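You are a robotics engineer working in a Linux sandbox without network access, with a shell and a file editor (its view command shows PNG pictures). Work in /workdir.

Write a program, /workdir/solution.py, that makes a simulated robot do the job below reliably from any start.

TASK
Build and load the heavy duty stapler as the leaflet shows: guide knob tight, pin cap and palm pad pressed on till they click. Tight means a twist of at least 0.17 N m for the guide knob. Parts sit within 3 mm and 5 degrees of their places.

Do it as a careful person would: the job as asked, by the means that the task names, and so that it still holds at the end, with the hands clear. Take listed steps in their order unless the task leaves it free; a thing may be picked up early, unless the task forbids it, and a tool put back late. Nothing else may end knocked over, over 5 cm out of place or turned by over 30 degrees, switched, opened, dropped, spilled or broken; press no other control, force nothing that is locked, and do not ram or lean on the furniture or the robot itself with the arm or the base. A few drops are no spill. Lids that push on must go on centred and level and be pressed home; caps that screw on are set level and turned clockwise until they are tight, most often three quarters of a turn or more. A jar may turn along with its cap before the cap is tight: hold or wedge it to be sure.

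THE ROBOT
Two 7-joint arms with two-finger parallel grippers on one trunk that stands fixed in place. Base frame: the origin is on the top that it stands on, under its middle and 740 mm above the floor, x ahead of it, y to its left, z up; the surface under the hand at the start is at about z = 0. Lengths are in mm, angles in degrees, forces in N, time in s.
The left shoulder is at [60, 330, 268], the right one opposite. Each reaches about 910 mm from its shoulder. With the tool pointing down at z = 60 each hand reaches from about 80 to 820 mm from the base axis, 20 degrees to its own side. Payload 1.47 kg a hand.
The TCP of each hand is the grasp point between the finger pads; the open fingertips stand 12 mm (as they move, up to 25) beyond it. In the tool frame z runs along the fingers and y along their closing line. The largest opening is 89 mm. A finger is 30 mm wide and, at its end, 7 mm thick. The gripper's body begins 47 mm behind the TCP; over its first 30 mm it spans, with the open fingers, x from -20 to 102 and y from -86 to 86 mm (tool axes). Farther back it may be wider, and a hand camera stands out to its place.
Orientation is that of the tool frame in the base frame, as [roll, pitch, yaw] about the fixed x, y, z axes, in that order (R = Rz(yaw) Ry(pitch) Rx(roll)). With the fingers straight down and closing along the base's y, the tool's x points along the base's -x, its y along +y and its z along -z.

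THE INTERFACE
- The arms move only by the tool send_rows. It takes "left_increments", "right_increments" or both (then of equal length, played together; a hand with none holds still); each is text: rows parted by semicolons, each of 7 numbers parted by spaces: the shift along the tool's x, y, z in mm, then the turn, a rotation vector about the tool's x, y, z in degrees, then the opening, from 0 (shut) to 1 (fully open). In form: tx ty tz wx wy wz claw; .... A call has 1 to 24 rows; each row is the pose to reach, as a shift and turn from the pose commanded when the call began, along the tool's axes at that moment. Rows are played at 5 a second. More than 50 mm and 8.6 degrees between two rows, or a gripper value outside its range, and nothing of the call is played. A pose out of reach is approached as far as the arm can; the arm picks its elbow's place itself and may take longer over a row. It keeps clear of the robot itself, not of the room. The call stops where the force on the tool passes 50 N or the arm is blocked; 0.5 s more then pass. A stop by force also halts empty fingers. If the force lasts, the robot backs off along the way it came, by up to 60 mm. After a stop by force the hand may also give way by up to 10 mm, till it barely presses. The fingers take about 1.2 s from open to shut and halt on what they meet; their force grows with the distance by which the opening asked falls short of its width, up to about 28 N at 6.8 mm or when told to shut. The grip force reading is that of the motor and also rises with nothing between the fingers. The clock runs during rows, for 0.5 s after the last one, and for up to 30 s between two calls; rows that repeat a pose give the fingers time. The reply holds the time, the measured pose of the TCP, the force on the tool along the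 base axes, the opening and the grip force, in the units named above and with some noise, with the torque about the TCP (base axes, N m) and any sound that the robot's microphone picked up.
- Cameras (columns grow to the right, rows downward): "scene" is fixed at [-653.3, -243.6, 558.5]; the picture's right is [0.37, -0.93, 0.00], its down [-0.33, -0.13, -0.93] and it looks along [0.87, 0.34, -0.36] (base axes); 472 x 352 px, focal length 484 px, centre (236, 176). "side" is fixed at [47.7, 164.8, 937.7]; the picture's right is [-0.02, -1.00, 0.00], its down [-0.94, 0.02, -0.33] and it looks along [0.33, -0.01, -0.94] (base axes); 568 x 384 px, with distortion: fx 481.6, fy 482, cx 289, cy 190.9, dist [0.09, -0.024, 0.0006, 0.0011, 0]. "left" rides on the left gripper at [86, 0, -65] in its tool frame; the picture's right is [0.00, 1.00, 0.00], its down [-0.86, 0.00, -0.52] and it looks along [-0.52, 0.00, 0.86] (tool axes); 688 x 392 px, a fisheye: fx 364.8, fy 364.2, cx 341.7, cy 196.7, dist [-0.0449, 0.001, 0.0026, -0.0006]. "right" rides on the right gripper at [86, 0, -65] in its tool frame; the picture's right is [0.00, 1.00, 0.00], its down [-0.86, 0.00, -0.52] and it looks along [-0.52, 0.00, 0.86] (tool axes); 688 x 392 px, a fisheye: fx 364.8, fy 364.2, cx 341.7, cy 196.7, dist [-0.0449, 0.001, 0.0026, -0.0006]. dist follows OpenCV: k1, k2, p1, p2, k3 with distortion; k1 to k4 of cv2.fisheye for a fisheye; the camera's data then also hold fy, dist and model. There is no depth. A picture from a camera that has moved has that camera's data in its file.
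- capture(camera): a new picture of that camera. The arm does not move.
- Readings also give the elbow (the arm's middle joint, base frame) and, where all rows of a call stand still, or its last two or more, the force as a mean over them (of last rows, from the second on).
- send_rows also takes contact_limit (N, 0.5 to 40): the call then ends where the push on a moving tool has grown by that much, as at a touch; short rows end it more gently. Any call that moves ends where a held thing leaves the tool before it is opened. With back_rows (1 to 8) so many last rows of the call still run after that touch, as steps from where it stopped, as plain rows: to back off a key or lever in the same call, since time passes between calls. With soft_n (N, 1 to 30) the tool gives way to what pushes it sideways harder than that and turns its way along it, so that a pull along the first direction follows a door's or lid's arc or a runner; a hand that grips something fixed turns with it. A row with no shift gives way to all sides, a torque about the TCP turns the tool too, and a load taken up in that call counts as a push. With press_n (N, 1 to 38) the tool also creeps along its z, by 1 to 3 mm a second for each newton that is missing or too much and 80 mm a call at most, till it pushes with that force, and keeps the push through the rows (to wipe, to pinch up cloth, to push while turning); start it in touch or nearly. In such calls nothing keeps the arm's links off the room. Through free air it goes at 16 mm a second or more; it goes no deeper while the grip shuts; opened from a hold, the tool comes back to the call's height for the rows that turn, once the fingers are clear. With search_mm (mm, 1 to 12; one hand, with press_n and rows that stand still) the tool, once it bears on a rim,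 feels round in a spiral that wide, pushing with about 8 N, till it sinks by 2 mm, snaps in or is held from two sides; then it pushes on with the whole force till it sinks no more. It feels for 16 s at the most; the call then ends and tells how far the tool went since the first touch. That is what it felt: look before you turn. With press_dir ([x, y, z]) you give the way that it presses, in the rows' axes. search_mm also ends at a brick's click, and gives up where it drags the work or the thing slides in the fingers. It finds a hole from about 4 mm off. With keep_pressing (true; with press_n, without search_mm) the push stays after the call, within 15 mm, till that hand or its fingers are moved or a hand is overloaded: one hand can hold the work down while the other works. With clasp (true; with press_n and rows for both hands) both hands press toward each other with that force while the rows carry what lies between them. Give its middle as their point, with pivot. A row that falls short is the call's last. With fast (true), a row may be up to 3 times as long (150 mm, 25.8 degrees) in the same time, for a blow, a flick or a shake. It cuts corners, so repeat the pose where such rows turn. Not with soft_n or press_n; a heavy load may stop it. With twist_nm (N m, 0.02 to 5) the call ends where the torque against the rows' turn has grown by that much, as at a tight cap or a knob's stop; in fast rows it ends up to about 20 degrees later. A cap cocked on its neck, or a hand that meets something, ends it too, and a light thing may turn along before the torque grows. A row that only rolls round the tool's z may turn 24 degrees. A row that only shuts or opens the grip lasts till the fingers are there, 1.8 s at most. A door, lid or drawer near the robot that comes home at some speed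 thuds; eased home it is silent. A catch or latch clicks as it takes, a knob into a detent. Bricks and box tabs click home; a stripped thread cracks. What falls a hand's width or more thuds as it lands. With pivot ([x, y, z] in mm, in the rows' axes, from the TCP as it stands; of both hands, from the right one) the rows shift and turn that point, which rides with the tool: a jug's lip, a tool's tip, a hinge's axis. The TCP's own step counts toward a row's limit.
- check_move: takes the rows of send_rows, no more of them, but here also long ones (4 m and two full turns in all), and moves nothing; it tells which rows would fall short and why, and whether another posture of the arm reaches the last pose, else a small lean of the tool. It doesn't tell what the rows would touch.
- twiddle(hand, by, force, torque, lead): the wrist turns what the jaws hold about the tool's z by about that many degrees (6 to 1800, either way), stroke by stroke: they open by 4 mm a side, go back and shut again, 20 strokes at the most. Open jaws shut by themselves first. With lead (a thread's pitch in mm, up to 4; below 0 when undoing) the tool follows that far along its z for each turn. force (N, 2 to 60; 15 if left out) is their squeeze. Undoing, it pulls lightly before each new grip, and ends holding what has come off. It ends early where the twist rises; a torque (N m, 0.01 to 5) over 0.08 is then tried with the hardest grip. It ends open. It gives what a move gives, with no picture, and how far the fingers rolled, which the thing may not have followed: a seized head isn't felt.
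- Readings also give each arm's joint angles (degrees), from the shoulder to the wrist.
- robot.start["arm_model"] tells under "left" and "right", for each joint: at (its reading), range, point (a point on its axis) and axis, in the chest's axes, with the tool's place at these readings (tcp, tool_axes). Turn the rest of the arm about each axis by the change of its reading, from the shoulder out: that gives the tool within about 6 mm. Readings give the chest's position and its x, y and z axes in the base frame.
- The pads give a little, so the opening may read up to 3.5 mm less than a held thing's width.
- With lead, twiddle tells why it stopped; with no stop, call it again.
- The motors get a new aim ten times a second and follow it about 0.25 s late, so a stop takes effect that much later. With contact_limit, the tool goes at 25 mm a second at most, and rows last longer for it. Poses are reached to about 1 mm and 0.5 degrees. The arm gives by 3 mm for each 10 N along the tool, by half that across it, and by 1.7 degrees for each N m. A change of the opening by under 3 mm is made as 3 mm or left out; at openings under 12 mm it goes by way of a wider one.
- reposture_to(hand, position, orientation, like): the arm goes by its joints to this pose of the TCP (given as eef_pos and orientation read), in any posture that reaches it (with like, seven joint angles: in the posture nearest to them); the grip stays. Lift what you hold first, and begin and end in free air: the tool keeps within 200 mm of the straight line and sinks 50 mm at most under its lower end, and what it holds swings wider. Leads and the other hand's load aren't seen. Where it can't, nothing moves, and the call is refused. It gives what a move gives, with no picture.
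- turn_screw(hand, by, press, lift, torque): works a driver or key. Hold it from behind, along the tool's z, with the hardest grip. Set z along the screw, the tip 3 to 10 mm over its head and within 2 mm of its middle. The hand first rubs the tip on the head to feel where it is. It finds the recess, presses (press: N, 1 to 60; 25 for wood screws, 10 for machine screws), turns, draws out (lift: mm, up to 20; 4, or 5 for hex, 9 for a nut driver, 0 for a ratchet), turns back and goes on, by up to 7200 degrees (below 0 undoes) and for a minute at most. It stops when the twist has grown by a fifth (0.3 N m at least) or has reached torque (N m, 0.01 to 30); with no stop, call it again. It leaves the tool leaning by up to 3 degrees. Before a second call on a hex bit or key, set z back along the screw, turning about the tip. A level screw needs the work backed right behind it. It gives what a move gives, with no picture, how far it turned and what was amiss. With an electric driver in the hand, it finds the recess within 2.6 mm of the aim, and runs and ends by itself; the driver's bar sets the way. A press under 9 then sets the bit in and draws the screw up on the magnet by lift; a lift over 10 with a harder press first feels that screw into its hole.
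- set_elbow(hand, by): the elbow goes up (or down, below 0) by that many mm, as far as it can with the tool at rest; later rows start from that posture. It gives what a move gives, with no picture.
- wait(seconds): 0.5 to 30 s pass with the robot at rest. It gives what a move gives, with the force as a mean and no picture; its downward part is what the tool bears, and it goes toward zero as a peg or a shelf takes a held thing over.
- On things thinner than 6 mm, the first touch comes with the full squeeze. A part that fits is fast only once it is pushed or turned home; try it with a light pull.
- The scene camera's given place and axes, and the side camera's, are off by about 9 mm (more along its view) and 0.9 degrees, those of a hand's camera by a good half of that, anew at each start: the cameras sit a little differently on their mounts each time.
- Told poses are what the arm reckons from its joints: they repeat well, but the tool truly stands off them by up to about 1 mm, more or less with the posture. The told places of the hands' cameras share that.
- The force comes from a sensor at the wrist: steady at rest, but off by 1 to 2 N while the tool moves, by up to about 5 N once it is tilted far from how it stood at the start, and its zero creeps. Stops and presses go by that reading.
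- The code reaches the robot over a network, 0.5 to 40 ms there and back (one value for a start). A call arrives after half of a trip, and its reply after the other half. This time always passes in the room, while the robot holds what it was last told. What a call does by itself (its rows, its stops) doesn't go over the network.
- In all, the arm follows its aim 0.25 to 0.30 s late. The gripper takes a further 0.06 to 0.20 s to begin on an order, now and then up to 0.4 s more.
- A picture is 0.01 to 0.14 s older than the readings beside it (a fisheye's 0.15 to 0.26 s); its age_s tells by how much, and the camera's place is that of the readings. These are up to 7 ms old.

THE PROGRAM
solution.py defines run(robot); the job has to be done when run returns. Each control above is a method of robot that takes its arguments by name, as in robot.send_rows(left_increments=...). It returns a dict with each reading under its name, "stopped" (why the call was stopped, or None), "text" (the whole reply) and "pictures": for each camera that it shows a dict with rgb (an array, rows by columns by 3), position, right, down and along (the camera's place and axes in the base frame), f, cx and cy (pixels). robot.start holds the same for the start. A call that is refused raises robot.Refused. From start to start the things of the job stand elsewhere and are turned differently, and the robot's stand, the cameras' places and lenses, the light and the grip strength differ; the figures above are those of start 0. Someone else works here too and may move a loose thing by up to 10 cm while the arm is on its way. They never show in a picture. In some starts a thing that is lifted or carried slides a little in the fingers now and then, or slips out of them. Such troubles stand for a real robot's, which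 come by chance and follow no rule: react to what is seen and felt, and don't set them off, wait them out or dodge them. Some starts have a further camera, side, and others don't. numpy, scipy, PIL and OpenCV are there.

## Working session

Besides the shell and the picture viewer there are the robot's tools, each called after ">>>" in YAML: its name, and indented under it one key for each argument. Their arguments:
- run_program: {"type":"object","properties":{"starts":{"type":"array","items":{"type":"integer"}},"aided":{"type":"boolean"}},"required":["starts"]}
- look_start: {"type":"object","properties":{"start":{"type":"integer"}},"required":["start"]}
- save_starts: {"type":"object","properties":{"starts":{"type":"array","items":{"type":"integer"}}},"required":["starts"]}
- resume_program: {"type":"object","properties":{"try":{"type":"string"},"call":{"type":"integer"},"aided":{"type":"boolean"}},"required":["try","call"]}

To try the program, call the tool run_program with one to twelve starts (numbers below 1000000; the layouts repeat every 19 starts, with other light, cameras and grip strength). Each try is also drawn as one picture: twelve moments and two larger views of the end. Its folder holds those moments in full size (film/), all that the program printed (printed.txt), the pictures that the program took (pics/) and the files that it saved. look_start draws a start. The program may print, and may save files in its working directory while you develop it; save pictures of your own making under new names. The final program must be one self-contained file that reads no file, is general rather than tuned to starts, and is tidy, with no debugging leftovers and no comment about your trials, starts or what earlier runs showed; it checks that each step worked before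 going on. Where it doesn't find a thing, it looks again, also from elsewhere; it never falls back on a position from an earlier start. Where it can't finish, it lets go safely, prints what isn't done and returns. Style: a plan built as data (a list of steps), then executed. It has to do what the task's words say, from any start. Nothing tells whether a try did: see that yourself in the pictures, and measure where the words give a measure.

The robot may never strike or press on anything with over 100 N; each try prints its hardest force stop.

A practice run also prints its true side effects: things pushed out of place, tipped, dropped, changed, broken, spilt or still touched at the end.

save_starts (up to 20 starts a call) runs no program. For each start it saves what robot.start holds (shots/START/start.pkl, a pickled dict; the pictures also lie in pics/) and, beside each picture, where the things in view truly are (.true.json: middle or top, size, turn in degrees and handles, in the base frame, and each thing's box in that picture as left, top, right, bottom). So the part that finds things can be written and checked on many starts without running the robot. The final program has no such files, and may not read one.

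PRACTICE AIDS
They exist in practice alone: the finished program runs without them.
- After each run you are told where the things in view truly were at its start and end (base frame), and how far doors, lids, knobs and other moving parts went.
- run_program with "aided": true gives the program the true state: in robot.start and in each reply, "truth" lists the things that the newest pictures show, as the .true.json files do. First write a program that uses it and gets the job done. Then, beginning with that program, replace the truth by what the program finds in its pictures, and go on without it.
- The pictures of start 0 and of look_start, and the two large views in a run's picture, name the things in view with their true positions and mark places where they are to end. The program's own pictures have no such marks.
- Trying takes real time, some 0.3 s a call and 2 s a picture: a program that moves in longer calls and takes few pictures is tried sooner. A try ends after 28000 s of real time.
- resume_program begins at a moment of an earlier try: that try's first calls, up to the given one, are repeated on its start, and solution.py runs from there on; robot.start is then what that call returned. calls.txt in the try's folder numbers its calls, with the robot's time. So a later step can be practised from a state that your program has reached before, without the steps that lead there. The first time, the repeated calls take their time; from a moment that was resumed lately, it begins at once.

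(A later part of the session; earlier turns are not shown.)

```bash
cd /workdir && cat src/10_math.py src/30_hand.py; cat dev/go.sh dev/build.sh; cat dev/h.py | head -120
```

```text
"""Build and load the heavy duty stapler as its leaflet shows.

The left hand does the work; the right hand backs the hinge pin while its cap is pressed on.
Things are found by fitting simple solid models to pictures of the left hand's camera.
PLAN, at the end of this file, lists the steps.  Units: mm, degrees, N, N m.
"""
import copy
import itertools
from collections import defaultdict
from dataclasses import dataclass
from functools import cached_property, lru_cache

import cv2
import numpy as np
from scipy import ndimage
from scipy.spatial import ConvexHull
from scipy.spatial.transform import Rotation

inv, norm = np.linalg.inv, np.linalg.norm
X, Y, Z = np.eye(3)


# ---------------------------------------------------------------- poses (4 x 4 matrices)

def unit(v):
    v = np.asarray(v, float)
    return v / (norm(v, axis=-1, keepdims=True) + 1e-12)


def dot(a, b):
    return np.einsum("...i,...i->...", a, b)


def pose(place=(0, 0, 0), axes=np.eye(3)):
    m = np.eye(4)
    m[:3, :3], m[:3, 3] = axes, place
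    return m


def shift(x=0.0, y=0.0, z=0.0):
    return pose((x, y, z))


def turn(rotation_vector):
    return pose(axes=Rotation.from_rotvec(rotation_vector, degrees=True).as_matrix())


def turn_of(m):
    return Rotation.from_matrix(m[:3, :3]).as_rotvec(degrees=True)


def apply(m, points):
    return np.asarray(points, float) @ m[:3, :3].T + m[:3, 3]


def angle(a, b):
    return np.degrees(np.arccos(np.clip(dot(unit(a), unit(b)), -1, 1)))


def swing(a, b):
    """The shortest turn that takes direction a to direction b."""
    axis = np.cross(unit(a), unit(b))
    if norm(axis) < 1e-6:
        axis = np.cross(a, np.eye(3)[np.argmin(np.abs(a))])
    return turn(unit(axis) * angle(a, b))


def nudged(m, step):
    """m shifted by step[:3] and turned about its own origin by step[3:], along the outer axes."""
    return pose(m[:3, 3] + step[:3], turn(step[3:])[:3, :3] @ m[:3, :3])


def step_between(a, b):
    """The step that nudges a to b."""
    return np.r_[b[:3, 3] - a[:3, 3], turn_of(b @ inv(a))]


def apart(a, b):
    step = step_between(a, b)
    return norm(step[:3]), norm(step[3:])


def heading(v):
    return np.degrees(np.arctan2(v[1], v[0]))


def on_table(m):
    return pose(m[:3, 3] * (1, 1, 0)) @ turn(heading(m[:, 0]) * Z)


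def swept(points, way):
    """Points of the room that these pass through when they are shifted."""
    return np.vstack([points + share * way for share in np.linspace(0, 1, int(norm(way) / 5) + 2)])


def grid(*axes):
    return np.stack(np.meshgrid(*axes, indexing="ij"), -1).reshape(-1, len(axes)).astype(float)


# All poses are kept in the bench's axes: x along the leaflet to its right, y toward it, z up.
BENCH = turn(-135 * Z)
TO_BENCH = inv(BENCH)



# ---------------------------------------------------------------- arms and hands

OPEN = 89.0


class Trouble(Exception):
    """Something went otherwise than planned."""


class NoWay(Trouble):
    """A hand has no way to where it should go."""


def downward(facing, lean=0.0):
    """The tool pointing down with its camera on the side of that heading, then leaning so that the camera rises."""
    return turn((facing - 180) * Z) @ turn((180 + lean) * Y)


def raised(place, height):
    return shift(z=max(0.0, height - place[2, 3])) @ place


class Arm:
    """The kinematics of one arm."""

    def __init__(self, start, name):
        model = start["arm_model"][name]
        chest = TO_BENCH @ pose(start["chest position"])
        self.zero, self.limits = np.array(model["at"]), np.transpose(model["range"])
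        self.points, self.axes = apply(chest, model["point"]), unit(model["axis"]) @ chest[:3, :3].T
        self.tool = chest @ pose(model["tcp"], Rotation.from_matrix(np.transpose(model["tool_axes"])).as_matrix())

    def chain(self, joints):
        """The tool's pose at these joint angles, and a point and the axis of each joint."""
        turns = Rotation.from_rotvec(self.axes * (joints - self.zero)[:, None], degrees=True).as_matrix()
        hinges = [pose(p - r @ p, r) for p, r in zip(self.points, turns)]
        links = np.array(list(itertools.accumulate(hinges, np.matmul)))
        return (links[-1] @ self.tool, dot(links[:, :3, :3], self.points[:, None]) + links[:, :3, 3],
                dot(links[:, :3, :3], self.axes[:, None]))

    def solve(self, goal, joints, upright=0.0):
        """Joint angles for a pose, from these on; `upright` draws the elbow up.  None if it is out of reach."""
        for k in range(60):
            tool, points, axes = self.chain(joints)
            error = step_between(tool, goal) * np.repeat([0.2, 1], 3)
            pull = (np.clip(joints, self.limits[0] + 4, self.limits[1] - 4) - joints
                    - upright * joints[2] * np.eye(7)[2]) * (k < 45)
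            jacobian = np.c_[0.2 * np.radians(np.cross(axes, tool[:3, 3] - points)), axes]
            step = pull + jacobian @ np.linalg.solve(jacobian.T @ jacobian + 1e-4 * np.eye(6), error - pull @ jacobian)
            if norm(error) < 0.02 and norm(step) < 0.2:
                return joints
            joints = np.clip(joints + step / max(1, np.abs(step).max() / 25), self.limits[0] + 2, self.limits[1] - 2)
        return None

    def posture(self, goal):
        """Joint angles for a pose with the elbow up and the wrist well within its range, or None."""
        swivel = heading(apply(BENCH, apply(goal, -250 * Z) - self.points[0])) * self.axes[0, 2]
        seed = np.array([swivel, 0, 0, 110, 0, 70, 0.0])
        tool, _, axes = self.chain(seed)
        roll = ((heading(goal[:3, 1]) - heading(tool[:3, 1])) * axes[6, 2] + 180) % 360 - 180
        for seed[6] in (roll, -roll)[:1 + (abs(roll) > 120)]:
            joints = self.solve(goal, seed.copy(), upright=0.3)
            if joints is not None and abs(joints[6]) < 155 and abs(joints[2]) < 45 and joints[5] > 5:
                return joints
        return None

    def is_clear(self, joints, bodies):
        """Whether there is such a posture, with forearm and wrist off these bodies; the robot keeps clear of itself."""
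        if joints is None:
            return False
        points, bodies = self.chain(joints)[1], [body for body in bodies if body[0] is not ROOM]
        gaps = clearance(np.vstack([np.linspace(points[3], points[5], 6), points[6]]), bodies, 85)
        return gaps[:-1].min() >= 85 and gaps[-1] >= 65

    def reaches(self, goal, bodies):
        return self.is_clear(self.posture(goal), bodies)


class Hand:
    """One hand.  Both hands share the robot's latest readings."""

    def __init__(self, robot, name, readings):
        self.robot, self.name, self.readings = robot, name, readings
        self.arm = Arm(readings, name)
        self.opening, self.tare = OPEN, np.zeros(6)
        self.held_width = None

    @property
    def pose(self):
        axes = Rotation.from_euler("xyz", self.readings[self.name + "_orientation"], degrees=True).as_matrix()
        return TO_BENCH @ pose(self.readings[self.name + "_eef_pos"], axes)

    @property
    def joints(self):
        return np.array(self.readings[self.name + "_joint angles"], float)

    @property
    def width(self):
        return self.readings[self.name + "_gripper_width"]

    @property
    def wrench(self):
        """Force and torque on the tool since it was last weighed."""
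        force = self.readings.get(self.name + "_mean force", self.readings[self.name + "_ft_force"])
        return apply(TO_BENCH, [force, self.readings[self.name + "_torque"]]).ravel() - self.tare

    @property
    def heard_click(self):
        return any(word in str(self.readings.get("heard")) for word in ("snap", "click"))

    def call(self, control, **arguments):
        try:
            reply = getattr(self.robot, control)(**arguments)
        except self.robot.Refused as refusal:
            raise NoWay(f"{control} was refused: {refusal}") from None
        self.readings.update(reply)
        if self.held_width and self.width < self.held_width - 4:
            self.held_width = None
            raise Trouble("it slipped out of the fingers")
        if reply["stopped"] and not {"contact_limit", "twist_nm"} & set(arguments):
            raise Trouble(reply["stopped"])

    def rows(self, steps, origin):
        """The argument of send_rows for these steps, which are along the bench's axes."""
        rows = (np.r_[step[:3] @ origin[:3, :3], step[3:] @ origin[:3, :3], self.opening / OPEN] for step in steps)
        return {self.name + "_increments": ";".join(" ".join(f"{v:.3f}" for v in row) for row in rows)}

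    def send(self, **arguments):
        """Play rows; tells whether they ran to their end rather than to a touch or twist that was asked for."""
        self.call("send_rows", **arguments)
        return not self.readings["stopped"]

    def nudge(self, *steps, **limits):
        return self.send(**self.rows(steps, self.pose), **limits)

    def move(self, *goals, pace=20, **limits):
        """Go through these poses in straight lines, by `pace` mm a row at the most."""
        path = [self.pose]
        for goal in goals:
            start, step = path[-1], step_between(path[-1], goal)
            count = int(max(norm(step[:3]) / pace, norm(step[3:]) / 8)) + 1
            path += [nudged(start, step * (k + 1) / count) for k in range(count)]
        path += path[-1:] * 2
        return all(self.send(**self.rows([step_between(path[k], p) for p in path[k + 1:k + 25]], path[k]), **limits)
                   for k in range(0, len(path) - 1, 24))

    def grip(self, opening):
        self.opening, self.held_width = min(opening, OPEN), None
        self.nudge(np.zeros(6))

    def weigh(self):
        self.call("wait", seconds=0.6)
        self.tare = self.tare + self.wrench

    def reposture(self, goal, joints):
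        goal = BENCH @ goal
        self.call("reposture_to", hand=self.name, position=goal[:3, 3].tolist(), like=joints.tolist(),
                  orientation=Rotation.from_matrix(goal[:3, :3]).as_euler("xyz", degrees=True).tolist())

    def travel(self, goal, bodies, load=None):
        """Go to a pose in free air, no higher over the bodies than needed.  load: points of a held thing.

        The tool swings as the joints take it or, if there is no room for that, keeps to a straight line.
        """
        width = round(self.width)
        points = np.vstack([hand_skin(width, width)[::2]] + ([] if load is None else [load]))
        for straight, height in itertools.product((False, True), range(0, 420, 20)):
            start, end = raised(self.pose, height), raised(goal, height)
            if 0 < height < min(start[2, 3], end[2, 3]):
                continue
            first, last = self.arm.solve(start, self.joints), self.arm.posture(end)
            if first is None or last is None:
                continue
            sweep = np.abs(last - first).max()
            by_joints = load is None and sweep > 25 and not straight
            sag = 50 if by_joints else 15 if sweep > 12 else 0
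            postures = np.linspace(first, last, int(sweep / 3) + 2)
            path = np.array([self.arm.chain(joints)[0] for joints in postures])
            if straight:
                path[:, :3, 3] = np.linspace(start[:3, 3], end[:3, 3], len(path))
                postures = list(map(self.arm.solve, path, postures))
            if (clearance(np.vstack([apply(p, points) for p in path]) - sag * Z, bodies, 8).min() < 8
                    or not all(self.arm.is_clear(joints, bodies) for joints in postures[2:-2])):
                continue
            if by_joints:
                if start[2, 3] > self.pose[2, 3]:
                    self.move(start, pace=30)
                self.reposture(end, last)
                self.call("wait", seconds=0.5)
                return self.move(goal) if end[2, 3] > goal[2, 3] else None
            return self.move(start, *path[1:-1], end, goal, pace=25)
        raise NoWay("there is no free way for the hand")


def press(pushes, most, done=lambda: False):
    """Let each hand push along its direction, ever harder up to `most`, till done; it gives way sideways.

    With `most` at zero the hands ease off instead.  Tells whether it was done.
    """
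    held = {hand: hand.pose for hand in pushes}
    lead, patience = next(iter(pushes)), 3 if most else 1
    for _ in range(60):
        loads = [-hand.wrench[:3] @ way for hand, way in pushes.items()]
        wanted = max(min(min(loads) + 5, most), min(loads) - 10)
        misses = {hand: hand.wrench[:3] + wanted * way for hand, way in pushes.items()}
        patience -= wanted == most and max(map(norm, misses.values())) < 2.5
        if patience <= 0:
            break
        rows = {}
        for hand, miss in misses.items():
            rows |= hand.rows([np.r_[0.28 * miss, 0.6 * turn_of(held[hand] @ inv(hand.pose))]] * 3, hand.pose)
        lead.send(**rows)
        if done():
            return True
    return False

#!/bin/bash
# go.sh [RUN_S STEP [STOP]]
cd /workdir; bash dev/build.sh dev/h.py $HOOK
if [ -n "$2" ]; then sed -i "s/^RESUME = None  #R/RESUME = ('${1/_/_start}', $2)/" solution.py; grep "STEP $2 " runs/${1/_/_start}/log.txt; fi
if [ -n "$3" ]; then sed -i "s/^STOP = None/STOP = $3/" solution.py; fi
python3 -c "import solution"
#!/bin/bash
# usage: build.sh [dev file appended]
cd /workdir; cat src/*.py > sol.py; cat sol.py "$@" > solution.py; python3 -c "import ast;ast.parse(open('solution.py').read())"

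# ======== dev harness
import pickle, time, traceback, os, builtins
np.set_printoptions(suppress=True, precision=1, linewidth=200)
cv2.setNumThreads(1)
import ctypes
    for fn in ('scipy_openblas_set_num_threads64_', 'scipy_openblas_set_num_threads', 'openblas_set_num_threads', 'openblas_set_num_threads64_'):
        if hasattr(ctypes.CDLL(lib), fn): getattr(ctypes.CDLL(lib), fn)(1)
RESUME = None  #R
STOP = None
TN = {'stapler base':'base','staple magazine':'magazine','sprung pusher':'pusher','stapler lever':'lever','copper staple strip':'strip','stapler leaflet':'leaflet','small parts board':'small board','long parts board':'long board'}
class Proxy:
    def __init__(s, r): s.r, s.n, s.start, s.Refused, s.truth, s.t, s.pic = r, 0, dict(r.start), r.Refused, [], 0, 0
    def __getattr__(s, k):
        def f(**a):
            r = getattr(s.r, k)(**a); s.n += 1; s.t = r.get('time_s', s.t)
            if k == 'capture': s.truth = r.get('truth') or []
            else:
                g = lambda h: '%s f%s t%s w%.1f' % (apply(TO_BENCH, r[h+'_eef_pos']), apply(TO_BENCH, r.get(h+'_mean force', r[h+'_ft_force'])), (apply(TO_BENCH, r[h+'_torque'])*100).round(), r[h+'_gripper_width'])
                o = {x: y for x, y in a.items() if 'increments' not in x and x not in ('position', 'orientation', 'like')}
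                CL.write('%d t%.0f %s %s %s j%s %s %s %s\n' % (s.n, s.t, k[:6], o or '', g('left'), np.round(r['left_joint angles']).astype(int), 'R ' + g('right') if 'right_increments' in a else '', str(r['stopped'] or '')[:60], r.get('heard', ''))); CL.flush()
                if 'heard' in r: L('heard', r['heard'])
            return r
        return f
def L(*a): builtins.print('#%d t%.0f p%d' % (PX.n, PX.t, len(PICS)), *a, file=LG, flush=True)
def print(*a):
    if 'TEST' not in str(a): builtins.print('#%d' % PX.n, *a)
    L('PRINT', *a)
def terr(name, P):
    ts = [t for t in PX.truth if TN.get(t['name'], t['name']) in name]
    if not ts: return ''
    t = min(ts, key=lambda t: norm(apply(TO_BENCH, t['centre']) - P[:3, 3])); d = P[:3, 3] - apply(TO_BENCH, t['centre']) + (42*Z if name == 'base' else 0)
    return 'err%s tilt %.0f/%d' % (d, angle(P[:3, 2], Z), t['tilt'])
def after(cls, name, f):
    g = getattr(cls, name)
    def w(s, *a, **k):
        r = g(s, *a, **k); f(s, r, *a); return r
    setattr(cls, name, w); return w
def ori(T): return 'f%d l%d' % (heading(T[:3, 0]) % 360, round(angle(T[:3, 2], -Z)*np.sign(T[2, 0] + 1e-3)))
def run(robot):
    global PX, LG, CL, PICS
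    PX = Proxy(robot); LG = open('log.txt', 'w'); CL = open('mycalls.txt', 'w'); PICS = []; t0 = time.time(); first = 0
    if RESUME:
        st = pickle.load(open('/workdir/runs/%s/state_%d.pkl' % RESUME, 'rb')); PX.start = st['start'] | PX.start; PX.start['pictures'] = st['start']['pictures']; PX.n = st['n']; first = RESUME[1]
    job = Job(PX, PLAN); sc = job.scene; cur = ['']
    after(Scene, 'picture', lambda s, v: PICS.append(dict(png=cv2.imencode('.png', v.rgb)[1], tool=v.tool, width=s.hand.width, truth=PX.truth, step=cur[0], by=[f.name for f in traceback.extract_stack()][-12:-2], places=dict(s.places), mount=s.camera.mount, grasp=job.grasp and job.grasp.tool)))
    def ex(s, r, name, views):
        step = [x for x in PLAN if x.name == name][0]; agreement(step.shape, r[1], s.search(name, views).views); H = s.places.get(step.on, np.eye(4)) @ step.home
        L('examine', name, '%.2f' % r[0], (agreement.last*100).round(), r[1][:3, 3], terr(name, r[1]), 'HOME %s %.1f' % ((r[1]-H)[:3, 3] @ s.places['base'][:3, :3], step.shape.apart(r[1], H)[1]) if norm((r[1]-H)[:3, 3]) < 25 else '')
    after(Scene, 'examine', ex)
    after(Job, 'measure', lambda s, m, step, v: None if m > .5 and s.is_home(step) else L('measure', step.name, '%.2f' % m, s.is_home(step), 'key', apply(sc.places[step.name], step.key) - apply(s.home(step), step.key)))
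    after(Scene, 'comb', lambda s, r, name: L('comb', s.places[name][:3, 3]))
    after(Scene, 'move_base', lambda s, r, P: L('base %.2f %.2f %.2f yaw %.2f' % (*P[:3, 3], heading(P[:, 0])), terr('base', P)))
    after(Scene, 'survey', lambda s, r: L('survey missing', [n for n in s.shapes if n not in s.places], 'cpu %.0f' % time.process_time()))
    after(Planner, 'best', lambda s, g, *a: L('grasp', g and 'c%d w%d/%d %s>%s' % (g.cost, g.width, g.opening, ori(s.place @ g.tool), ori(g.goal @ g.tool))))
    after(Job, 'advance', lambda s, r, step, goal, way, *a: L('advance off', r, 'at', (s.held()-goal)[:3, 3] @ sc.places['base'][:3, :3]))
    after(Job, 'look_at_load', lambda s, r, step: L('load slid %.1f' % r, terr(step.name, s.held()), 'w%.1f' % s.hand.width))
    if 'hook' in globals(): hook(job)
    def dump():
        pickle.dump(dict(start=PX.start, table=sc.camera.table, mount=sc.camera.mount), open('log.pkl', 'wb'))
        for k in range(0, len(PICS), 40):
            if PICS[min(k + 39, len(PICS) - 1)] is not None: pickle.dump(PICS[k:k + 40], open('chunk_%04d.pkl' % k, 'wb'))
            if k + 40 <= len(PICS): PICS[k:k + 40] = [None] * 40
    try:
        if RESUME: sc.places, sc.fitted, sc.surveys, sc.camera.mount, sc.camera.table = st['scene']
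        else: job.stand_back()
        job.plan = PLAN[:STOP]; globals()['MOST_TROUBLES'] = 7; job.fastened = set(sc.fitted)
        def left(s, r):
            if r and r[0].name != cur[0]:
                k = PLAN.index(r[0]); cur[0] = r[0].name; L('STEP', k, cur[0]); dump()
                pickle.dump(dict(start=PX.start, n=PX.n, scene=(sc.places, sc.fitted, sc.surveys, sc.camera.mount, sc.camera.table)), open('state_%d.pkl' % k, 'wb'))
        after(Job, 'steps_left', left)
        while True:
            job.work()
            if not job.steps_left(): job.hand.move(raised(job.hand.pose, CLEAR_HEIGHT)); print('ALL DONE'); break
            bad = job.steps_left()[0]; print('FAILED', bad.name)
            if 'hook' not in globals() or bad.shape.long or bad.name in ('hinge pin', 'paper guide'): break
            job.plan.remove(bad)
    except Exception: print(traceback.format_exc()[-900:])
    dump()
    print('t%.0f pics %d real %.0f cpu %.0f' % (PX.t, len(PICS), time.time()-t0, time.process_time()))
```

```bash
cd /workdir && du -sh runs/* | sort -h | tail -30; df -h /workdir | tail -1; cat dev/drop2.py
```

```text
6.9M	runs/043_start3144
6.9M	runs/043_start3156
7.0M	runs/043_start3184
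7.4M	runs/043_start3136
9.1M	runs/012_start5
13M	runs/010_start5
32M	runs/044_start3992
51M	runs/045_start17934
57M	runs/045_start106143
58M	runs/045_start94254
60M	runs/045_start31077
61M	runs/045_start611859
65M	runs/045_start325022
67M	runs/045_start342703
69M	runs/045_start147192
77M	runs/045_start607179
81M	runs/045_start524268
84M	runs/045_start425972
107M	runs/046_start6408
121M	runs/046_start4467
131M	runs/046_start4564
134M	runs/046_start5650
135M	runs/046_start9202
146M	runs/046_start4853
162M	runs/046_start4500
162M	runs/046_start4931
164M	runs/046_start7287
171M	runs/046_start4707
184M	runs/046_start8059
218M	runs/046_start9418
/dev/vda        252G  4.7G   77G   6% /
def hook(job):
    """practice only: let parts fall on purpose, in motion, to try the recovery"""
    rng = np.random.default_rng(int(PX.start['pictures']['left']['rgb'].sum())); carry = Job.carry; done = []
    def dropping(s, step, place):
        if len(done) >= 4 or step.name in done or rng.random() > DROP.get(step.name, DROP['']): return carry(s, step, place)
        done.append(step.name); f = rng.uniform(0, 1) ** 1.2; hand = s.hand
        def move(*goals, **k):
            path = [hand.pose]
            for g in goals:
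                a, d = path[-1], step_between(path[-1], g); n = int(norm(d[:3]) / 24) + 1; path += [nudged(a, d * (i + 1) / n) for i in range(n)]
            i = int(f * (len(path) - 1)); Hand.move(hand, *path[:i + 1], **k)
            hand.opening, hand.held_width = min(hand.width + 7, OPEN), None
            return Hand.move(hand, *path[i:i + 5], **k)
        hand.move = move
        try: carry(s, step, place)
        finally: del hand.move
        hand.grip(0)
        raise Trouble('TEST drop at %s w%.0f' % (apply(inv(s.scene.places['base']), s.held()[:3, 3]), hand.width))
    Job.carry = dropping
DROP = {'': 0.18, 'palm pad': .4, 'hinge pin': .45, 'pin cap': .35, 'magazine': .4, 'lever': .45, 'guide knob': .25}
```

```bash
cd /workdir && cat dev/ed.py dev/py dev/pl.sh dev/c.sh; sed -n 1,80p dev/tools.py; cat runs/046_start4500/printed.txt | head -30; grep STEP runs/046_start4500/log.txt
```

```text
def sub(p,*pairs):
    import glob; p=glob.glob('/workdir/src/%s*'%p)[0] if '/' not in p else p
    s=open(p).read()
    for x in pairs:
        if len(x)==2:
            a,b=x; assert s.count(a)==1,(p,a,s.count(a)); s=s.replace(a,b)
        else:
            a,e,b=x; assert s.count(a)==1,(p,a,s.count(a)); i=s.index(a); j=s.index(e,i) if e else len(s); s=s[:i]+b+s[j:]
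    open(p,'w').write(s)
#!/bin/bash
# py [args] < script : run with tools imported
export OMP_NUM_THREADS=1 OPENBLAS_NUM_THREADS=1; cd /workdir/dev; f=$(mktemp /workdir/dev/tmp_XXXX.py); (echo "from tools import *"; cat) > $f; python3 $f "$@"; rm $f
#!/bin/bash
# pl.sh NNN_S STEPFROM STEPTO [N]: log of steps without base lines
awk -v a="STEP $2 " -v b="STEP $3 " 'index($0,a){f=1} index($0,b){f=0} f' /workdir/runs/${1/_/_start}/log.txt | grep -v " base " | sed "s/ t[0-9]* p/ p/; s/\[ */[/g; s/\. / /g; s/\.\]/]/g; s/ \]/]/g; s/  */ /g; s/examine/ex/; s/advance off/adv/; s/ tilt 0\/0//; s/\[0 0 0\] at/at/; s/ cpu.*//" | cut -c1-120 | head -${4:-40}
#!/bin/bash
# c.sh NNN_S FROM TO : compact calls
/workdir/dev/calls.sh $1 $2 $3 400 | sed 's/ t[0-9]* send_r//; s/ t[0-9]* / /; s/stopped in row/S/; s/j\[[^]]*\] //; s/(left hand).*//; s/-0\([] ]\)/0\1/g; s/ \]/]/g; s/\.\]/]/g' | cut -c1-${4:-130}
import sys; sys.path.insert(0,'/workdir'); sys.path.insert(0,'/workdir/dev')
import pickle,glob,time,re
import sol
from sol import *
from vis import save,montage,pack,load
np.set_printoptions(suppress=True,precision=2,linewidth=170)
def calviews(run):
    """views with bundle-adjusted poses"""
    C=pickle.load(open(f'/workdir/dev/cal_{run}_left.pkl','rb'))
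    log=[l for l in pickle.load(open(glob.glob(f'/workdir/runs/{run}*/log.pkl')[0],'rb')) if l.get('cam','left')=='left']
    V=[]
    for c,l in zip(C,log):
        tool=pose(l['left_eef_pos'],Rotation.from_euler('xyz',l['left_orientation'],degrees=True).as_matrix())
        V.append(View(Camera(c,tool),c['rgb'],tool,l['left_gripper_width']))
    return V
def overlay(v,items,size=240,half=None,gam=.8,centre=None):
    sh,P=items[0][:2]; px=v.project(apply(P,sh.corners)); c=(px.min(0)+px.max(0))/2 if centre is None else np.array(centre); h=half or (px.max(0)-px.min(0)).max()*.6+6
    s=size/2/h; im=cv2.warpAffine(v.rgb,np.array([[s,0,size/2-s*c[0]],[0,s,size/2-s*c[1]]]),(size,size),flags=cv2.INTER_CUBIC)
    im=(255*(im/255)**gam).astype(np.uint8)
    for k,(sh,P) in enumerate(items):
        p=sh.outline(apply(inv(P),v.eye))[0]
        for u in ((v.project(apply(P,p))-c)*s+size/2).round().astype(int):
            if 0<=u.min() and u.max()<size-1: im[u[1]:u[1]+1+(size>300),u[0]:u[0]+1+(size>300)]=[(0,255,0),(255,0,255),(0,255,255)][min(k,2)]
    return im
def parfit(make,p0,cases,spreads=(3,2,1.5,1.2,1.2,1.2),leeway=(5,5,5,10,10,10),prior=2.):
    """cases: list of [pose,views,blockers]; fits shape parameters (dict) and the poses"""
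    from scipy.spatial import cKDTree
    names=list(p0); p=np.array([p0[n] for n in names],float); n=len(p); ps=p.copy(); P0=[c[0] for c in cases]
    for sp in spreads:
        S=make(**dict(zip(names,p))); D=[make(**dict(zip(names,p+.02*e))) for e in np.eye(n)]
        N=n+6*len(cases); pr=np.r_[np.full(n,prior),np.tile(3/np.square(leeway),len(cases))]; A=np.diag(pr)
        b=pr*np.r_[ps-p,np.concatenate([step_between(c[0],q) for c,q in zip(cases,P0)])]; res=[]
        for k,(P,V,Bl) in enumerate(cases):
            for v in V:
                Q=v.tool@P if Bl=='tool' else P
                m=v.match_edges(S,Q,sp)
                if not m: continue
                J=np.zeros((len(m.points),N)); J[:,n+6*k:n+6*k+6]=m.jacobian(Q[:3,3])@np.kron(np.eye(2),v.tool[:3,:3] if Bl=='tool' else np.eye(3))
                for i,d in enumerate(D):
                    q=apply(Q,d.outline(apply(inv(Q),v.eye))[0]); ds,j=cKDTree(q).query(m.points)
                    J[:,i]=dot(q[j]-m.points,m.rates)/.02*(ds<.06)
                W=J.T*m.weights(sp); A+=W@J; b+=W@m.offsets; res+=list(m.offsets[m.strengths>.3])
        x=np.linalg.solve(A,b); p+=x[:n]
        for k,c in enumerate(cases): c[0]=nudged(c[0],x[n+6*k:n+6*k+6])
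    sd=np.sqrt(np.diag(inv(A)))[:n]
    print(' '.join('%s=%.2f(%.2f)'%t for t in zip(names,p,sd)),'med|r| %.2f'%np.median(np.abs(res)))
    return make(**dict(zip(names,p)))
def desc(P): return '%s yaw %.2f tilt %.2f'%(P[:3,3].round(2),heading(P[:3,0]),angle(P[:3,2],Z))
SH={'stapler base':'BASE','anvil':'ANVIL','paper guide':'GUIDE','guide knob':'KNOB','return spring':'SPRING','staple magazine':'MAGAZINE','copper staple strip':'STRIP','sprung pusher':'PUSHER','stapler lever':'LEVER','hinge pin':'PIN','pin cap':'CAP','palm pad':'PAD','stapler leaflet':'LEAFLET','small parts board':'SMALL_BOARD','long parts board':'LONG_BOARD'}
def tshape(t): return getattr(sol,SH[t['name']])
def tpose(t):
    P=TO_BENCH@pose(t['centre'])@turn(t['yaw']*Z)
    if SH[t['name']] in('BASE','LEAFLET','SMALL_BOARD','LONG_BOARD'): P[2,3]=0
    if t['name']=='hinge pin': P=P@turn(90*X)
    return P
def loadrun(d):
    L=[l for l in pickle.load(open(f'/workdir/runs/{d}/log.pkl','rb')) if l['hand']=='left']
    for l in L:
        if not l.get('bench'): l['tool']=TO_BENCH@l['tool']
    cam=Camera(L[0]['pic'],L[0]['tool']); V=[View(cam,l['pic']['rgb'],l['tool'],l['width']) for l in L]
    tr={}
    for l,v in zip(L,V):
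        v.tag=l['tag']; v.truth=l['truth']
        if l['tag']=='survey':
            for t in l['truth']: tr[(t['name'],tuple(t['centre']))]=t
    return cam,V,list(tr.values())
def wire(v,bodies,size=344,half=172,centre=(344,196)):
    c=np.array(centre,float); s=size/2/half
    im=cv2.warpAffine(v.rgb,np.array([[s,0,size/2-s*c[0]],[0,s,size/2-s*c[1]]]),(size,size),flags=cv2.INTER_CUBIC); im=(255*(im/255)**.8).astype(np.uint8)
    for sh,P in bodies:
        for so in sh.solids:
            for u in ((v.project(apply(P,np.array([r[:3] for r in so.edge_samples(2)])))-c)*s+size/2).round().astype(int):
                if 0<=u.min() and u.max()<size: im[u[1],u[0]]=(0,255,0)
    return im
def loadsv(s):
    cam,V,tr=loadrun(f'007_start{s}'); cam.mount,cam.table,W=pickle.load(open(f'/tmp/sv{s}.pkl','rb'))
    return cam,V,tr,[(getattr(sol,n),P) for n,P in W]
def ortho(v,F,axis,val,ur,vr,s=6,gam=.75):
    u=np.arange(ur[0],ur[1],1/s); w=np.arange(vr[0],vr[1],1/s)[::-1]
    U,V=np.meshgrid(u,w); W=U*0+val
#1251 pin cap: there is no room to take it
#1370 pin cap: there is no room to take it
#1461 pin cap: there is no room to take it
#1586 pin cap: there is no room to take it
#1680 pin cap: there is no room to take it
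#1799 pin cap: there is no room to take it
#1801 FAILED pin cap
#2124 ALL DONE
#2124 t3231 pics 362 real 5052 cpu 697
#1 t2 p0 STEP 0 anvil
#164 t247 p34 STEP 1 paper guide
#215 t322 p42 STEP 2 guide knob
#460 t674 p50 STEP 3 return spring
#514 t748 p59 STEP 4 magazine
#599 t876 p73 STEP 5 front strip
#647 t963 p81 STEP 6 rear strip
#700 t1040 p89 STEP 7 pusher
#754 t1125 p97 STEP 8 lever
#894 t1357 p123 STEP 9 hinge pin
#1100 t1702 p162 STEP 10 pin cap
#1801 t2819 p303 STEP 11 palm pad
```

```bash
cd /workdir && cat src/20_shapes.py
```

```text
# ---------------------------------------------------------------- solid models

class Solid:
    """The convex hull of some points.  Without a paint it only takes up room and hides things."""

    def __init__(self, points, paint=None, fillet=0.0, edged=True):
        self.hull = ConvexHull(points)
        self.corners = self.hull.points[self.hull.vertices]
        self.planes = np.unique(self.hull.equations.round(5), axis=0)
        self.low, self.high = self.corners.min(0), self.corners.max(0)
        self.paint, self.fillet, self.edged = paint, fillet, edged and paint is not None
        self.frame = np.vstack([self.corners] + [row[:3] for row in self.edge_samples(25.0)])

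    def distance(self, points):
        return (self.planes[:, :3] @ points.T + self.planes[:, 3:]).max(0)

    def hides(self, points, eye, skin):
        start, end = (self.planes[:, :3] @ p + self.planes[:, 3:] - skin for p in (points.T, eye[:, None]))
        cut = start / (start - end + 1e-12)
        enter = np.where(start > 0, np.where(end > 0, 2, cut), 0).max(0)
        return enter < np.where((end > 0) & (start <= 0), cut, 1).min(0)

    def depths(self, eye, rays):
        """How far each ray from the eye goes till it meets the solid."""
        slope = np.tensordot(np.float32(self.planes[:, :3]), rays, (1, 2))
        cut = np.float32(self.planes[:, :3] @ eye + self.planes[:, 3])[:, None, None] / (-1e-9 - slope)
        enter, leave = np.where(slope < 0, cut, 0).max(0), np.where(slope < 0, np.inf, cut).min(0)
        return np.where(enter < leave, enter, np.inf)

    def edge_samples(self, spacing):
        """Rows of: point, tangent, the two faces' normals, length (long edges count less), fillet."""
        points, normals = self.hull.points, self.hull.equations[:, :3]
        for i, (triangle, neighbours) in enumerate(zip(self.hull.simplices, self.hull.neighbors)):
            for k, j in enumerate(neighbours):
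                if j > i and normals[i] @ normals[j] < 0.9999:
                    a, b = points[np.delete(triangle, k)]
                    count = max(1, round(norm(b - a) / spacing))
                    for share in (np.arange(count) + 0.5) / count:
                        yield np.r_[a + share * (b - a), unit(b - a), normals[i], normals[j],
                                    min(norm(b - a), np.sqrt(30 * norm(b - a))) / count, self.fillet]

    def face_samples(self, spacing):
        """Rows of: point, normal; one for each square of the spacing."""
        a, b, c = self.hull.points[self.hull.simplices].transpose(1, 0, 2)
        area = np.cumsum(norm(np.cross(b - a, c - a), axis=1) / 2)
        k = np.arange(max(1, round(area[-1] / spacing ** 2))) + 0.5
        face = np.searchsorted(area, k / len(k) * area[-1])
        uv = np.outer(k, (0.7548777, 0.5698403)) % 1
        uv = np.where(uv.sum(1, keepdims=True) > 1, 1 - uv, uv)
        points = a[face] + uv[:, :1] * (b - a)[face] + uv[:, 1:] * (c - a)[face]
        return np.c_[points, self.hull.equations[face, :3]]


def box(x, y, z, *look, **more):
    """Each side is a (from, to) pair or a half width."""
    return Solid(grid(*[s if np.ndim(s) else (-s, s) for s in (x, y, z)]), *look, **more)


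def lathe(profile, *look, at=(0, 0), sides=24, **more):
    """A body of revolution about z, from (radius, z) pairs."""
    turns = np.arange(sides) * 2 * np.pi / sides
    return Solid([(at[0] + r * np.cos(t), at[1] + r * np.sin(t), z)
                  for r, z in profile for t in turns], *look, **more)


def prism(x, outline, *look, **more):
    """An outline of (y, z) pairs drawn out along x."""
    return Solid([(side, y, z) for side in x for y, z in outline], *look, **more)


def bore(centre, normal, radius):
    """Edge samples round the mouth of a hole."""
    turns = np.arange(12) * np.pi / 6
    spokes = apply(swing(Z, normal), np.c_[np.cos(turns), np.sin(turns), 0 * turns])
    return [np.r_[np.add(centre, radius * s), np.cross(normal, s), normal, normal, radius * np.pi / 6, 0]
            for s in spokes]


def mouth(z, radius):
    """The stripes that a hole in a part's underside shows."""
    return [np.r_[z * Z, -Z, radius / 3 * turn(a * Z)[:3, 0]] for a in range(0, 180, 30)]


def line(xs, y, z):
    """Edge samples, 2 mm long, of a line along x that shows from above."""
    return [np.r_[x, y, z, X, Z, Z, 2, 0] for x in xs]


class Shape:
    """A thing made of solids, with sample points on its edges and faces.

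    ups: its directions that can point up when it is at rest.  twins: the turns that leave it the same.
    stripes: where it shows grooves, a hole or a coil's turns, as rows of: point, normal, direction across them.
    """

    def __init__(self, solids, bores=(), spacing=2.0, ups=(Z,), twins=(np.eye(4),), stripes=()):
        self.solids, self.spacing, self.stripes = solids, spacing, np.reshape(stripes, (-1, 9))
        self.ups, self.twins = unit(ups), np.array(twins)
        self.corners = np.vstack([s.corners for s in solids])
        self.low, self.high = self.corners.min(0), self.corners.max(0)
        self.radius = norm(self.corners, axis=1).max()
        self.long = self.radius > 100
        self.spots = [75 * Y, -75 * Y] if self.long else [0 * Y]
        edges, faces, paints = [np.reshape(bores, (-1, 14))], [], []
        for solid in solids:
            others = [s for s in solids if s is not solid]
            if solid.edged:
                rows = np.array(list(solid.edge_samples(spacing)))
                aside = 0.3 * unit(rows[:, 6:9] - rows[:, 9:12]) - 0.02 * (rows[:, 6:9] + rows[:, 9:12])
                edges.append(rows[(self.distance(rows[:, :3] + aside, others) > 0)
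                                  & (self.distance(rows[:, :3] - aside, others) > 0)])
            rows = solid.face_samples(spacing * 1.25)
            faces.append(rows[self.distance(rows[:, :3] + 0.1 * rows[:, 3:], others) > 0])
            paints += [solid.paint or ""] * len(faces[-1])
        self.edges, self.faces, self.paints = np.vstack(edges), np.vstack(faces), np.array(paints)
        self.skin = np.vstack([self.corners, self.faces[:, :3]])
        painted = np.flatnonzero(self.paints != "")
        self.probes = painted[::len(painted) // 300 + 1]

    def distance(self, points, solids=None, far=40.0):
        """Signed distance of each point from the shape, never too large, and `far` at the most."""
        result = np.full(len(points), far, float)
        for solid in self.solids if solids is None else solids:
            near = np.all((points > solid.low - far) & (points < solid.high + far), axis=1)
            if near.any():
                result[near] = np.minimum(result[near], solid.distance(points[near]))
        return result

    def hides(self, points, eye, skin=-0.08):
        return np.any([s.hides(points, eye, skin) for s in self.solids], axis=0)

    def apart(self, a, b):
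        """Distance and angle between two poses, of which a twin's counts as the same."""
        trace = np.einsum("ij,kij->k", (inv(a) @ b)[:3, :3], self.twins[:, :3, :3]).max()
        return norm(a[:3, 3] - b[:3, 3]), np.degrees(np.arccos(np.clip((trace - 1) / 2, -1, 1)))

    def outline(self, eye):
        """The edge samples seen from the eye: points, tangents, lengths, and which lie on a contour."""
        point, one, two = self.edges[:, :3], self.edges[:, 6:9], self.edges[:, 9:12]
        sight = unit(eye - point)
        a, b, bend = dot(sight, one), dot(sight, two), dot(one, two)
        contour = (a > 0) != (b > 0)
        seen = np.flatnonzero(contour | ((np.minimum(a, b) > 0.04) & ((bend < 0.75) | (bend > 0.99995))))
        seen = seen[~self.hides(point[seen], eye)]
        rows, contour = self.edges[seen], contour[seen]
        middle = one[seen] + two[seen]
        across = unit(np.cross(sight[seen], rows[:, 3:6]))
        bulge = np.where(contour[:, None], across * np.sign(dot(across, middle))[:, None], unit(middle))
        points = rows[:, :3] + rows[:, 13:] * (bulge - middle / (1 + bend[seen, None]))
        return points, rows[:, 3:6], rows[:, 12], contour


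SIDES = (-1, 1)
HALF_TURNS = [turn(a * Z) for a in (0, 180)]
ALL_TURNS = [turn(a * Z) for a in range(0, 360, 2)]
HINGE = np.array([0.0, 118.0, 68.0])

BASE = Shape(
    [Solid([(x * (26 + 10 * np.cos(t)), y * (130 + 10 * np.sin(t)), z) for x in SIDES for y in SIDES
            for t in np.linspace(0, np.pi / 2, 6) for z in (1.5, 18)], "grey", 1.5),
     box(17.7, (96, 140), (18, 54), "grey", edged=False), box(17.7, (135.6, 140), (54, 66), "grey", edged=False),
     box(28, 130, (0, 1.5), "grey", edged=False),
     box(22, (-10, 14), (17, 18.1)), box((19, 32), (-121, -49), (17, 18.1)),
     lathe([(2.7, 18), (2.7, 32), (1.9, 33)], "grey", at=(0, -78), sides=12),
     lathe([(5.4, 18), (5.4, 32.5), (4.3, 34)], "grey", at=(0, -51), sides=16)]
    + [solid for s in SIDES for solid in (
        lathe([(2.5, 18), (2.5, 24), (1.3, 25.5)], "grey", at=(11 * s, -124), sides=12),
        box((17.7 * s, 23.2 * s), (96, 140), (18, 78), "grey"),
        Solid([(x * s, y, z) for x, z in ((17.7, 78), (23.2, 78), (20.3, 84), (23.2, 84))
               for y in (96, 140)], "grey"),
        prism((17.7 * s, 23.2 * s), [(50.5, 18), (96, 18), (96, 56)], "grey"))],
    [bore(HINGE + 23.2 * s * X, s * X, 4.3) for s in SIDES], spacing=3.0)

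ANVIL = Shape([box(18, 13, 5, "steel", 0.5)], [bore((11 * x, 0, 5 * z), z * Z, 3.3) for x in SIDES for z in SIDES],
              ups=(Z, Y, -Z), twins=HALF_TURNS, stripes=[np.r_[s * x, 0, 5, Z, Y] for s in SIDES for x in (2, 3, 4, 5)])

GUIDE = Shape([box(40, 14, (-5, 0), "yellow", 0.4), box(40, (-14, -10.5), (0, 12), "yellow", 0.4)]
              + [box((36.8 * s, 40 * s), 14, (-12, -5), "yellow", 0.4) for s in SIDES],
              [bore((0, 0, 0), Z, 3.6), bore((0, 0, -5), -Z, 3.6)], ups=(Z, Y, (0, -0.44, -0.9)))

KNOB = Shape([lathe([(12.7, 2), (12.7, 10), (10.8, 12)], "black"), lathe([(7.2, -12), (7.2, 2)], "black")],
             ups=(Z, (0, 0.93, 0.36), -Z), twins=ALL_TURNS)

SPRING = Shape([lathe([(9, -18), (9, 18)], "grey", 1.0)], ups=(Z, Y),
               twins=ALL_TURNS + [m @ turn(180 * X) for m in ALL_TURNS],
               stripes=[np.r_[9 * m[:3, 0] + z * Z, m[:3, 0], Z] for m in ALL_TURNS[::12] for z in range(-14, 15, 4)])

MAGAZINE = Shape(
    [box(11, (-135, -121.5), (-12, 16), "steel", 0.5), box(11, (-121.5, 135), (-10, -7), "steel"),
     box(7.8, (44, 48), (-7, 3), "steel"), lathe([(3, -16), (5, -10)], at=(0, -51), sides=8)]
    + [solid for s in SIDES for solid in (box((7.8 * s, 11 * s), (-121.5, 100), (-7, 3), "steel"),
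                                          box((7.8 * s, 11 * s), (100, 135), (-7, 14), "steel"))],
    [bore((11 * s, 118, 4), s * X, 4.3) for s in SIDES], spacing=2.5, ups=(Z, X, -X, -Z))

STRIP = Shape([box(6.5, 22.5, (9, 10), "copper")] + [box((5.5 * s, 6.5 * s), 22.5, (-10, 9), "copper") for s in SIDES],
              ups=(Z, X, -Z), twins=HALF_TURNS)

PUSHER = Shape([box(6.5, (-36, -12), 10.5, "orange", 0.7), box(6.5, (32, 36), (-10.5, 1.5), "steel", 0.5),
                Solid([(4.5 * np.cos(t), y, 4.5 * np.sin(t) - 4) for y in (-12, 32)
                       for t in np.arange(8) * np.pi / 4], "steel", edged=False)], ups=(Z, X, -X, -Z))

LEVER = Shape(
    [prism((-16.5, 16.5), outline, "blue", 1.3) for outline in (
        [(-137.7, 11.3), (-137.7, 24.7), (-99, 24.7), (-99, 10)],
        [(-99, 10), (-99, 24.7), (-18, 16.7), (-18, 1.5)],
        [(-18, 1.5), (-18, 16.7), (137.7, -1), (137.7, -7.8), (102.5, -7.8)])]
    + [lathe([(4, 24.7), (4, 30), (2.3, 32)], "grey", at=(0, -117), sides=12), box(6, (-124, -118), (-4, 12))]
    + [solid for s in SIDES for solid in (box((8 * s, 16.3 * s), (-33, -21), (-22, 4), "blue", 0.5),
                                          box((12.5 * s, 16.5 * s), (102.5, 137.7), (-31.3, -7.8), "blue", 0.5))],
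    [bore((16.5 * s, 120.5, -21), s * X, 4.3) for s in SIDES], spacing=3.0,
    ups=(Z, X, -X, (0, -0.11, -1)))

PIN = Shape([lathe([(9.3, 21.6), (9.3, 34.5), (8.3, 35.5)], "steel"),
             lathe([(1.9, -35.5), (3.8, -32.2), (3.8, 21.6)], "steel", sides=16)],
            ups=(Y, (0, 1, 0.11)), twins=ALL_TURNS)

CAP = Shape([lathe([(10, -8), (10, 8)], "black", 0.5)], [bore((0, 0, -8), -Z, 4)], ups=(Z, Y, -Z), twins=ALL_TURNS,
            stripes=mouth(-8, 4))

PAD = Shape([lathe([(19, -8), (19, 2.5), (13, 6.6), (4, 8)], "red", sides=32)], [bore((0, 0, -8), -Z, 4.5)],
            ups=(Z, Y, -Z), twins=ALL_TURNS, stripes=mouth(-8, 4.5))

LEAFLET = Shape([box(210, (-96, -90), (0, 5), "grey", edged=False),
                 prism((-232, 232), [(-95, 0), (-95, 5), (90, 267), (96, 267), (96, 0)])],
                line(range(-204, 205, 4), -96, 3), spacing=5.0)

WALLS = Shape([box((-400, 0), (-900, 400), (0, 900)), box((0, 1600), (0, 400), (0, 900))], spacing=200.0)

SMALL_BOARD = Shape(
    [box(105, 115, (0, 8), "board"), lathe([(4.5, 8), (4.5, 16)], at=(25, 88), sides=8)]
    + [box((x - 4, x + 4), (70, 106), (8, 17)) for x in (-72, -28)]
    + [box((x - 3, x + 3), y, (8, z)) for x in (11, 46)
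       for y, z in (((-95, -65), 20), ((-89, -84), 25), ((-76, -71), 25))], spacing=6.0)

LONG_BOARD = Shape(
    [box(65, 140, (0, 8), "board")] + [box((-46, -8), (y - 5, y + 5), (8, 18)) for y in (-96, 99)]
    + [box((13, 57), (-38, -22), (8, 26)), box((13, 57), (108, 128), (8, 17))], spacing=6.0)

ROOM = Shape([lathe([(72, 0), (95, 380)], at=(60, 330 * s), sides=12) for s in SIDES]
             + [lathe([(60, 0), (60, 600)], sides=8)], spacing=100.0)


def clearance(points, bodies, far=20.0):
    """Each point's distance from the table and from these (shape, pose) pairs, `far` at the most."""
    result = np.minimum(points[:, 2], far)
    for shape, place in bodies:
        local = apply(inv(place), points)
        near = np.all((local > shape.low - far) & (local < shape.high + far), axis=1)
        if near.any():
            result[near] = np.minimum(result[near], shape.distance(local[near], far=far))
    return result


def reach_of(opening):
    """How far the fingertips stand beyond the TCP: the fingers swing on 55 mm links."""
    return np.sqrt(55.0 ** 2 - (opening / 2 - 9.0) ** 2) - 30.0


@lru_cache(maxsize=None)
def fingers(opening):
    tip, half = reach_of(opening), opening / 2
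    plate = [(x * a, tip - back) for x in SIDES for a, back in ((15.8, 38), (15.8, 4.2), (14.9, 2.1), (12.8, 1.2))]
    return Shape([solid for s in SIDES for solid in (
        Solid([(x, s * (half + y), z) for x, z in plate for y in (0, 7)], "black"),
        box(8, (s * (half + 7), s * (half + 15)), (tip - 40, tip - 9)),
        box(16, (s * (half + 2), s * (half + 18)), (tip - 58, tip - 38)))], spacing=2.4)


@lru_cache(maxsize=None)
def hand_skin(narrowest, widest):
    """Points round the room that the hand needs while its fingers move between two openings."""
    tips = reach_of(np.linspace(narrowest, widest, 5))
    tip, root, inner, outer = tips.max(), tips.min() - 38, narrowest / 2 + 1.5, widest / 2 + 2
    fine = [Solid([(x * a, s * y, z) for x in SIDES for a, y, z in corners]) for s in SIDES for corners in (
        [(a, y, z) for a, z in ((14.5, tip), (17.5, tip - 3), (17.5, root)) for y in (inner, outer + 7)],
        [(10, outer, tip - 7), (10, outer + 12, tip - 7), (10, outer + 15, tip - 14), (10, outer + 15, root)])]
    coarse = [prism((-20, 20), [(s * (inner + 2), tip - 36), (s * (outer + 19), tip - 36), (s * (outer + 55), -35),
                                (s * (outer + 55), -80), (s * inner, -80)]) for s in SIDES]
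    coarse += [box((-28, 40), 56, (-80, -45)), box(45, 58, (-250, -80)), box((-66, 0), 26, (-130, -82)),
               Solid([(x, 22 * s, z) for s in SIDES
                      for x, z in ((68, -70), (102, -54), (121, -88), (115, -106), (35, -138))])]
    return np.vstack([solid.face_samples(spacing)[:, :3] for solids, spacing in ((fine, 4), (coarse, 14))
                      for solid in solids] + [solid.frame for solid in fine + coarse])
```

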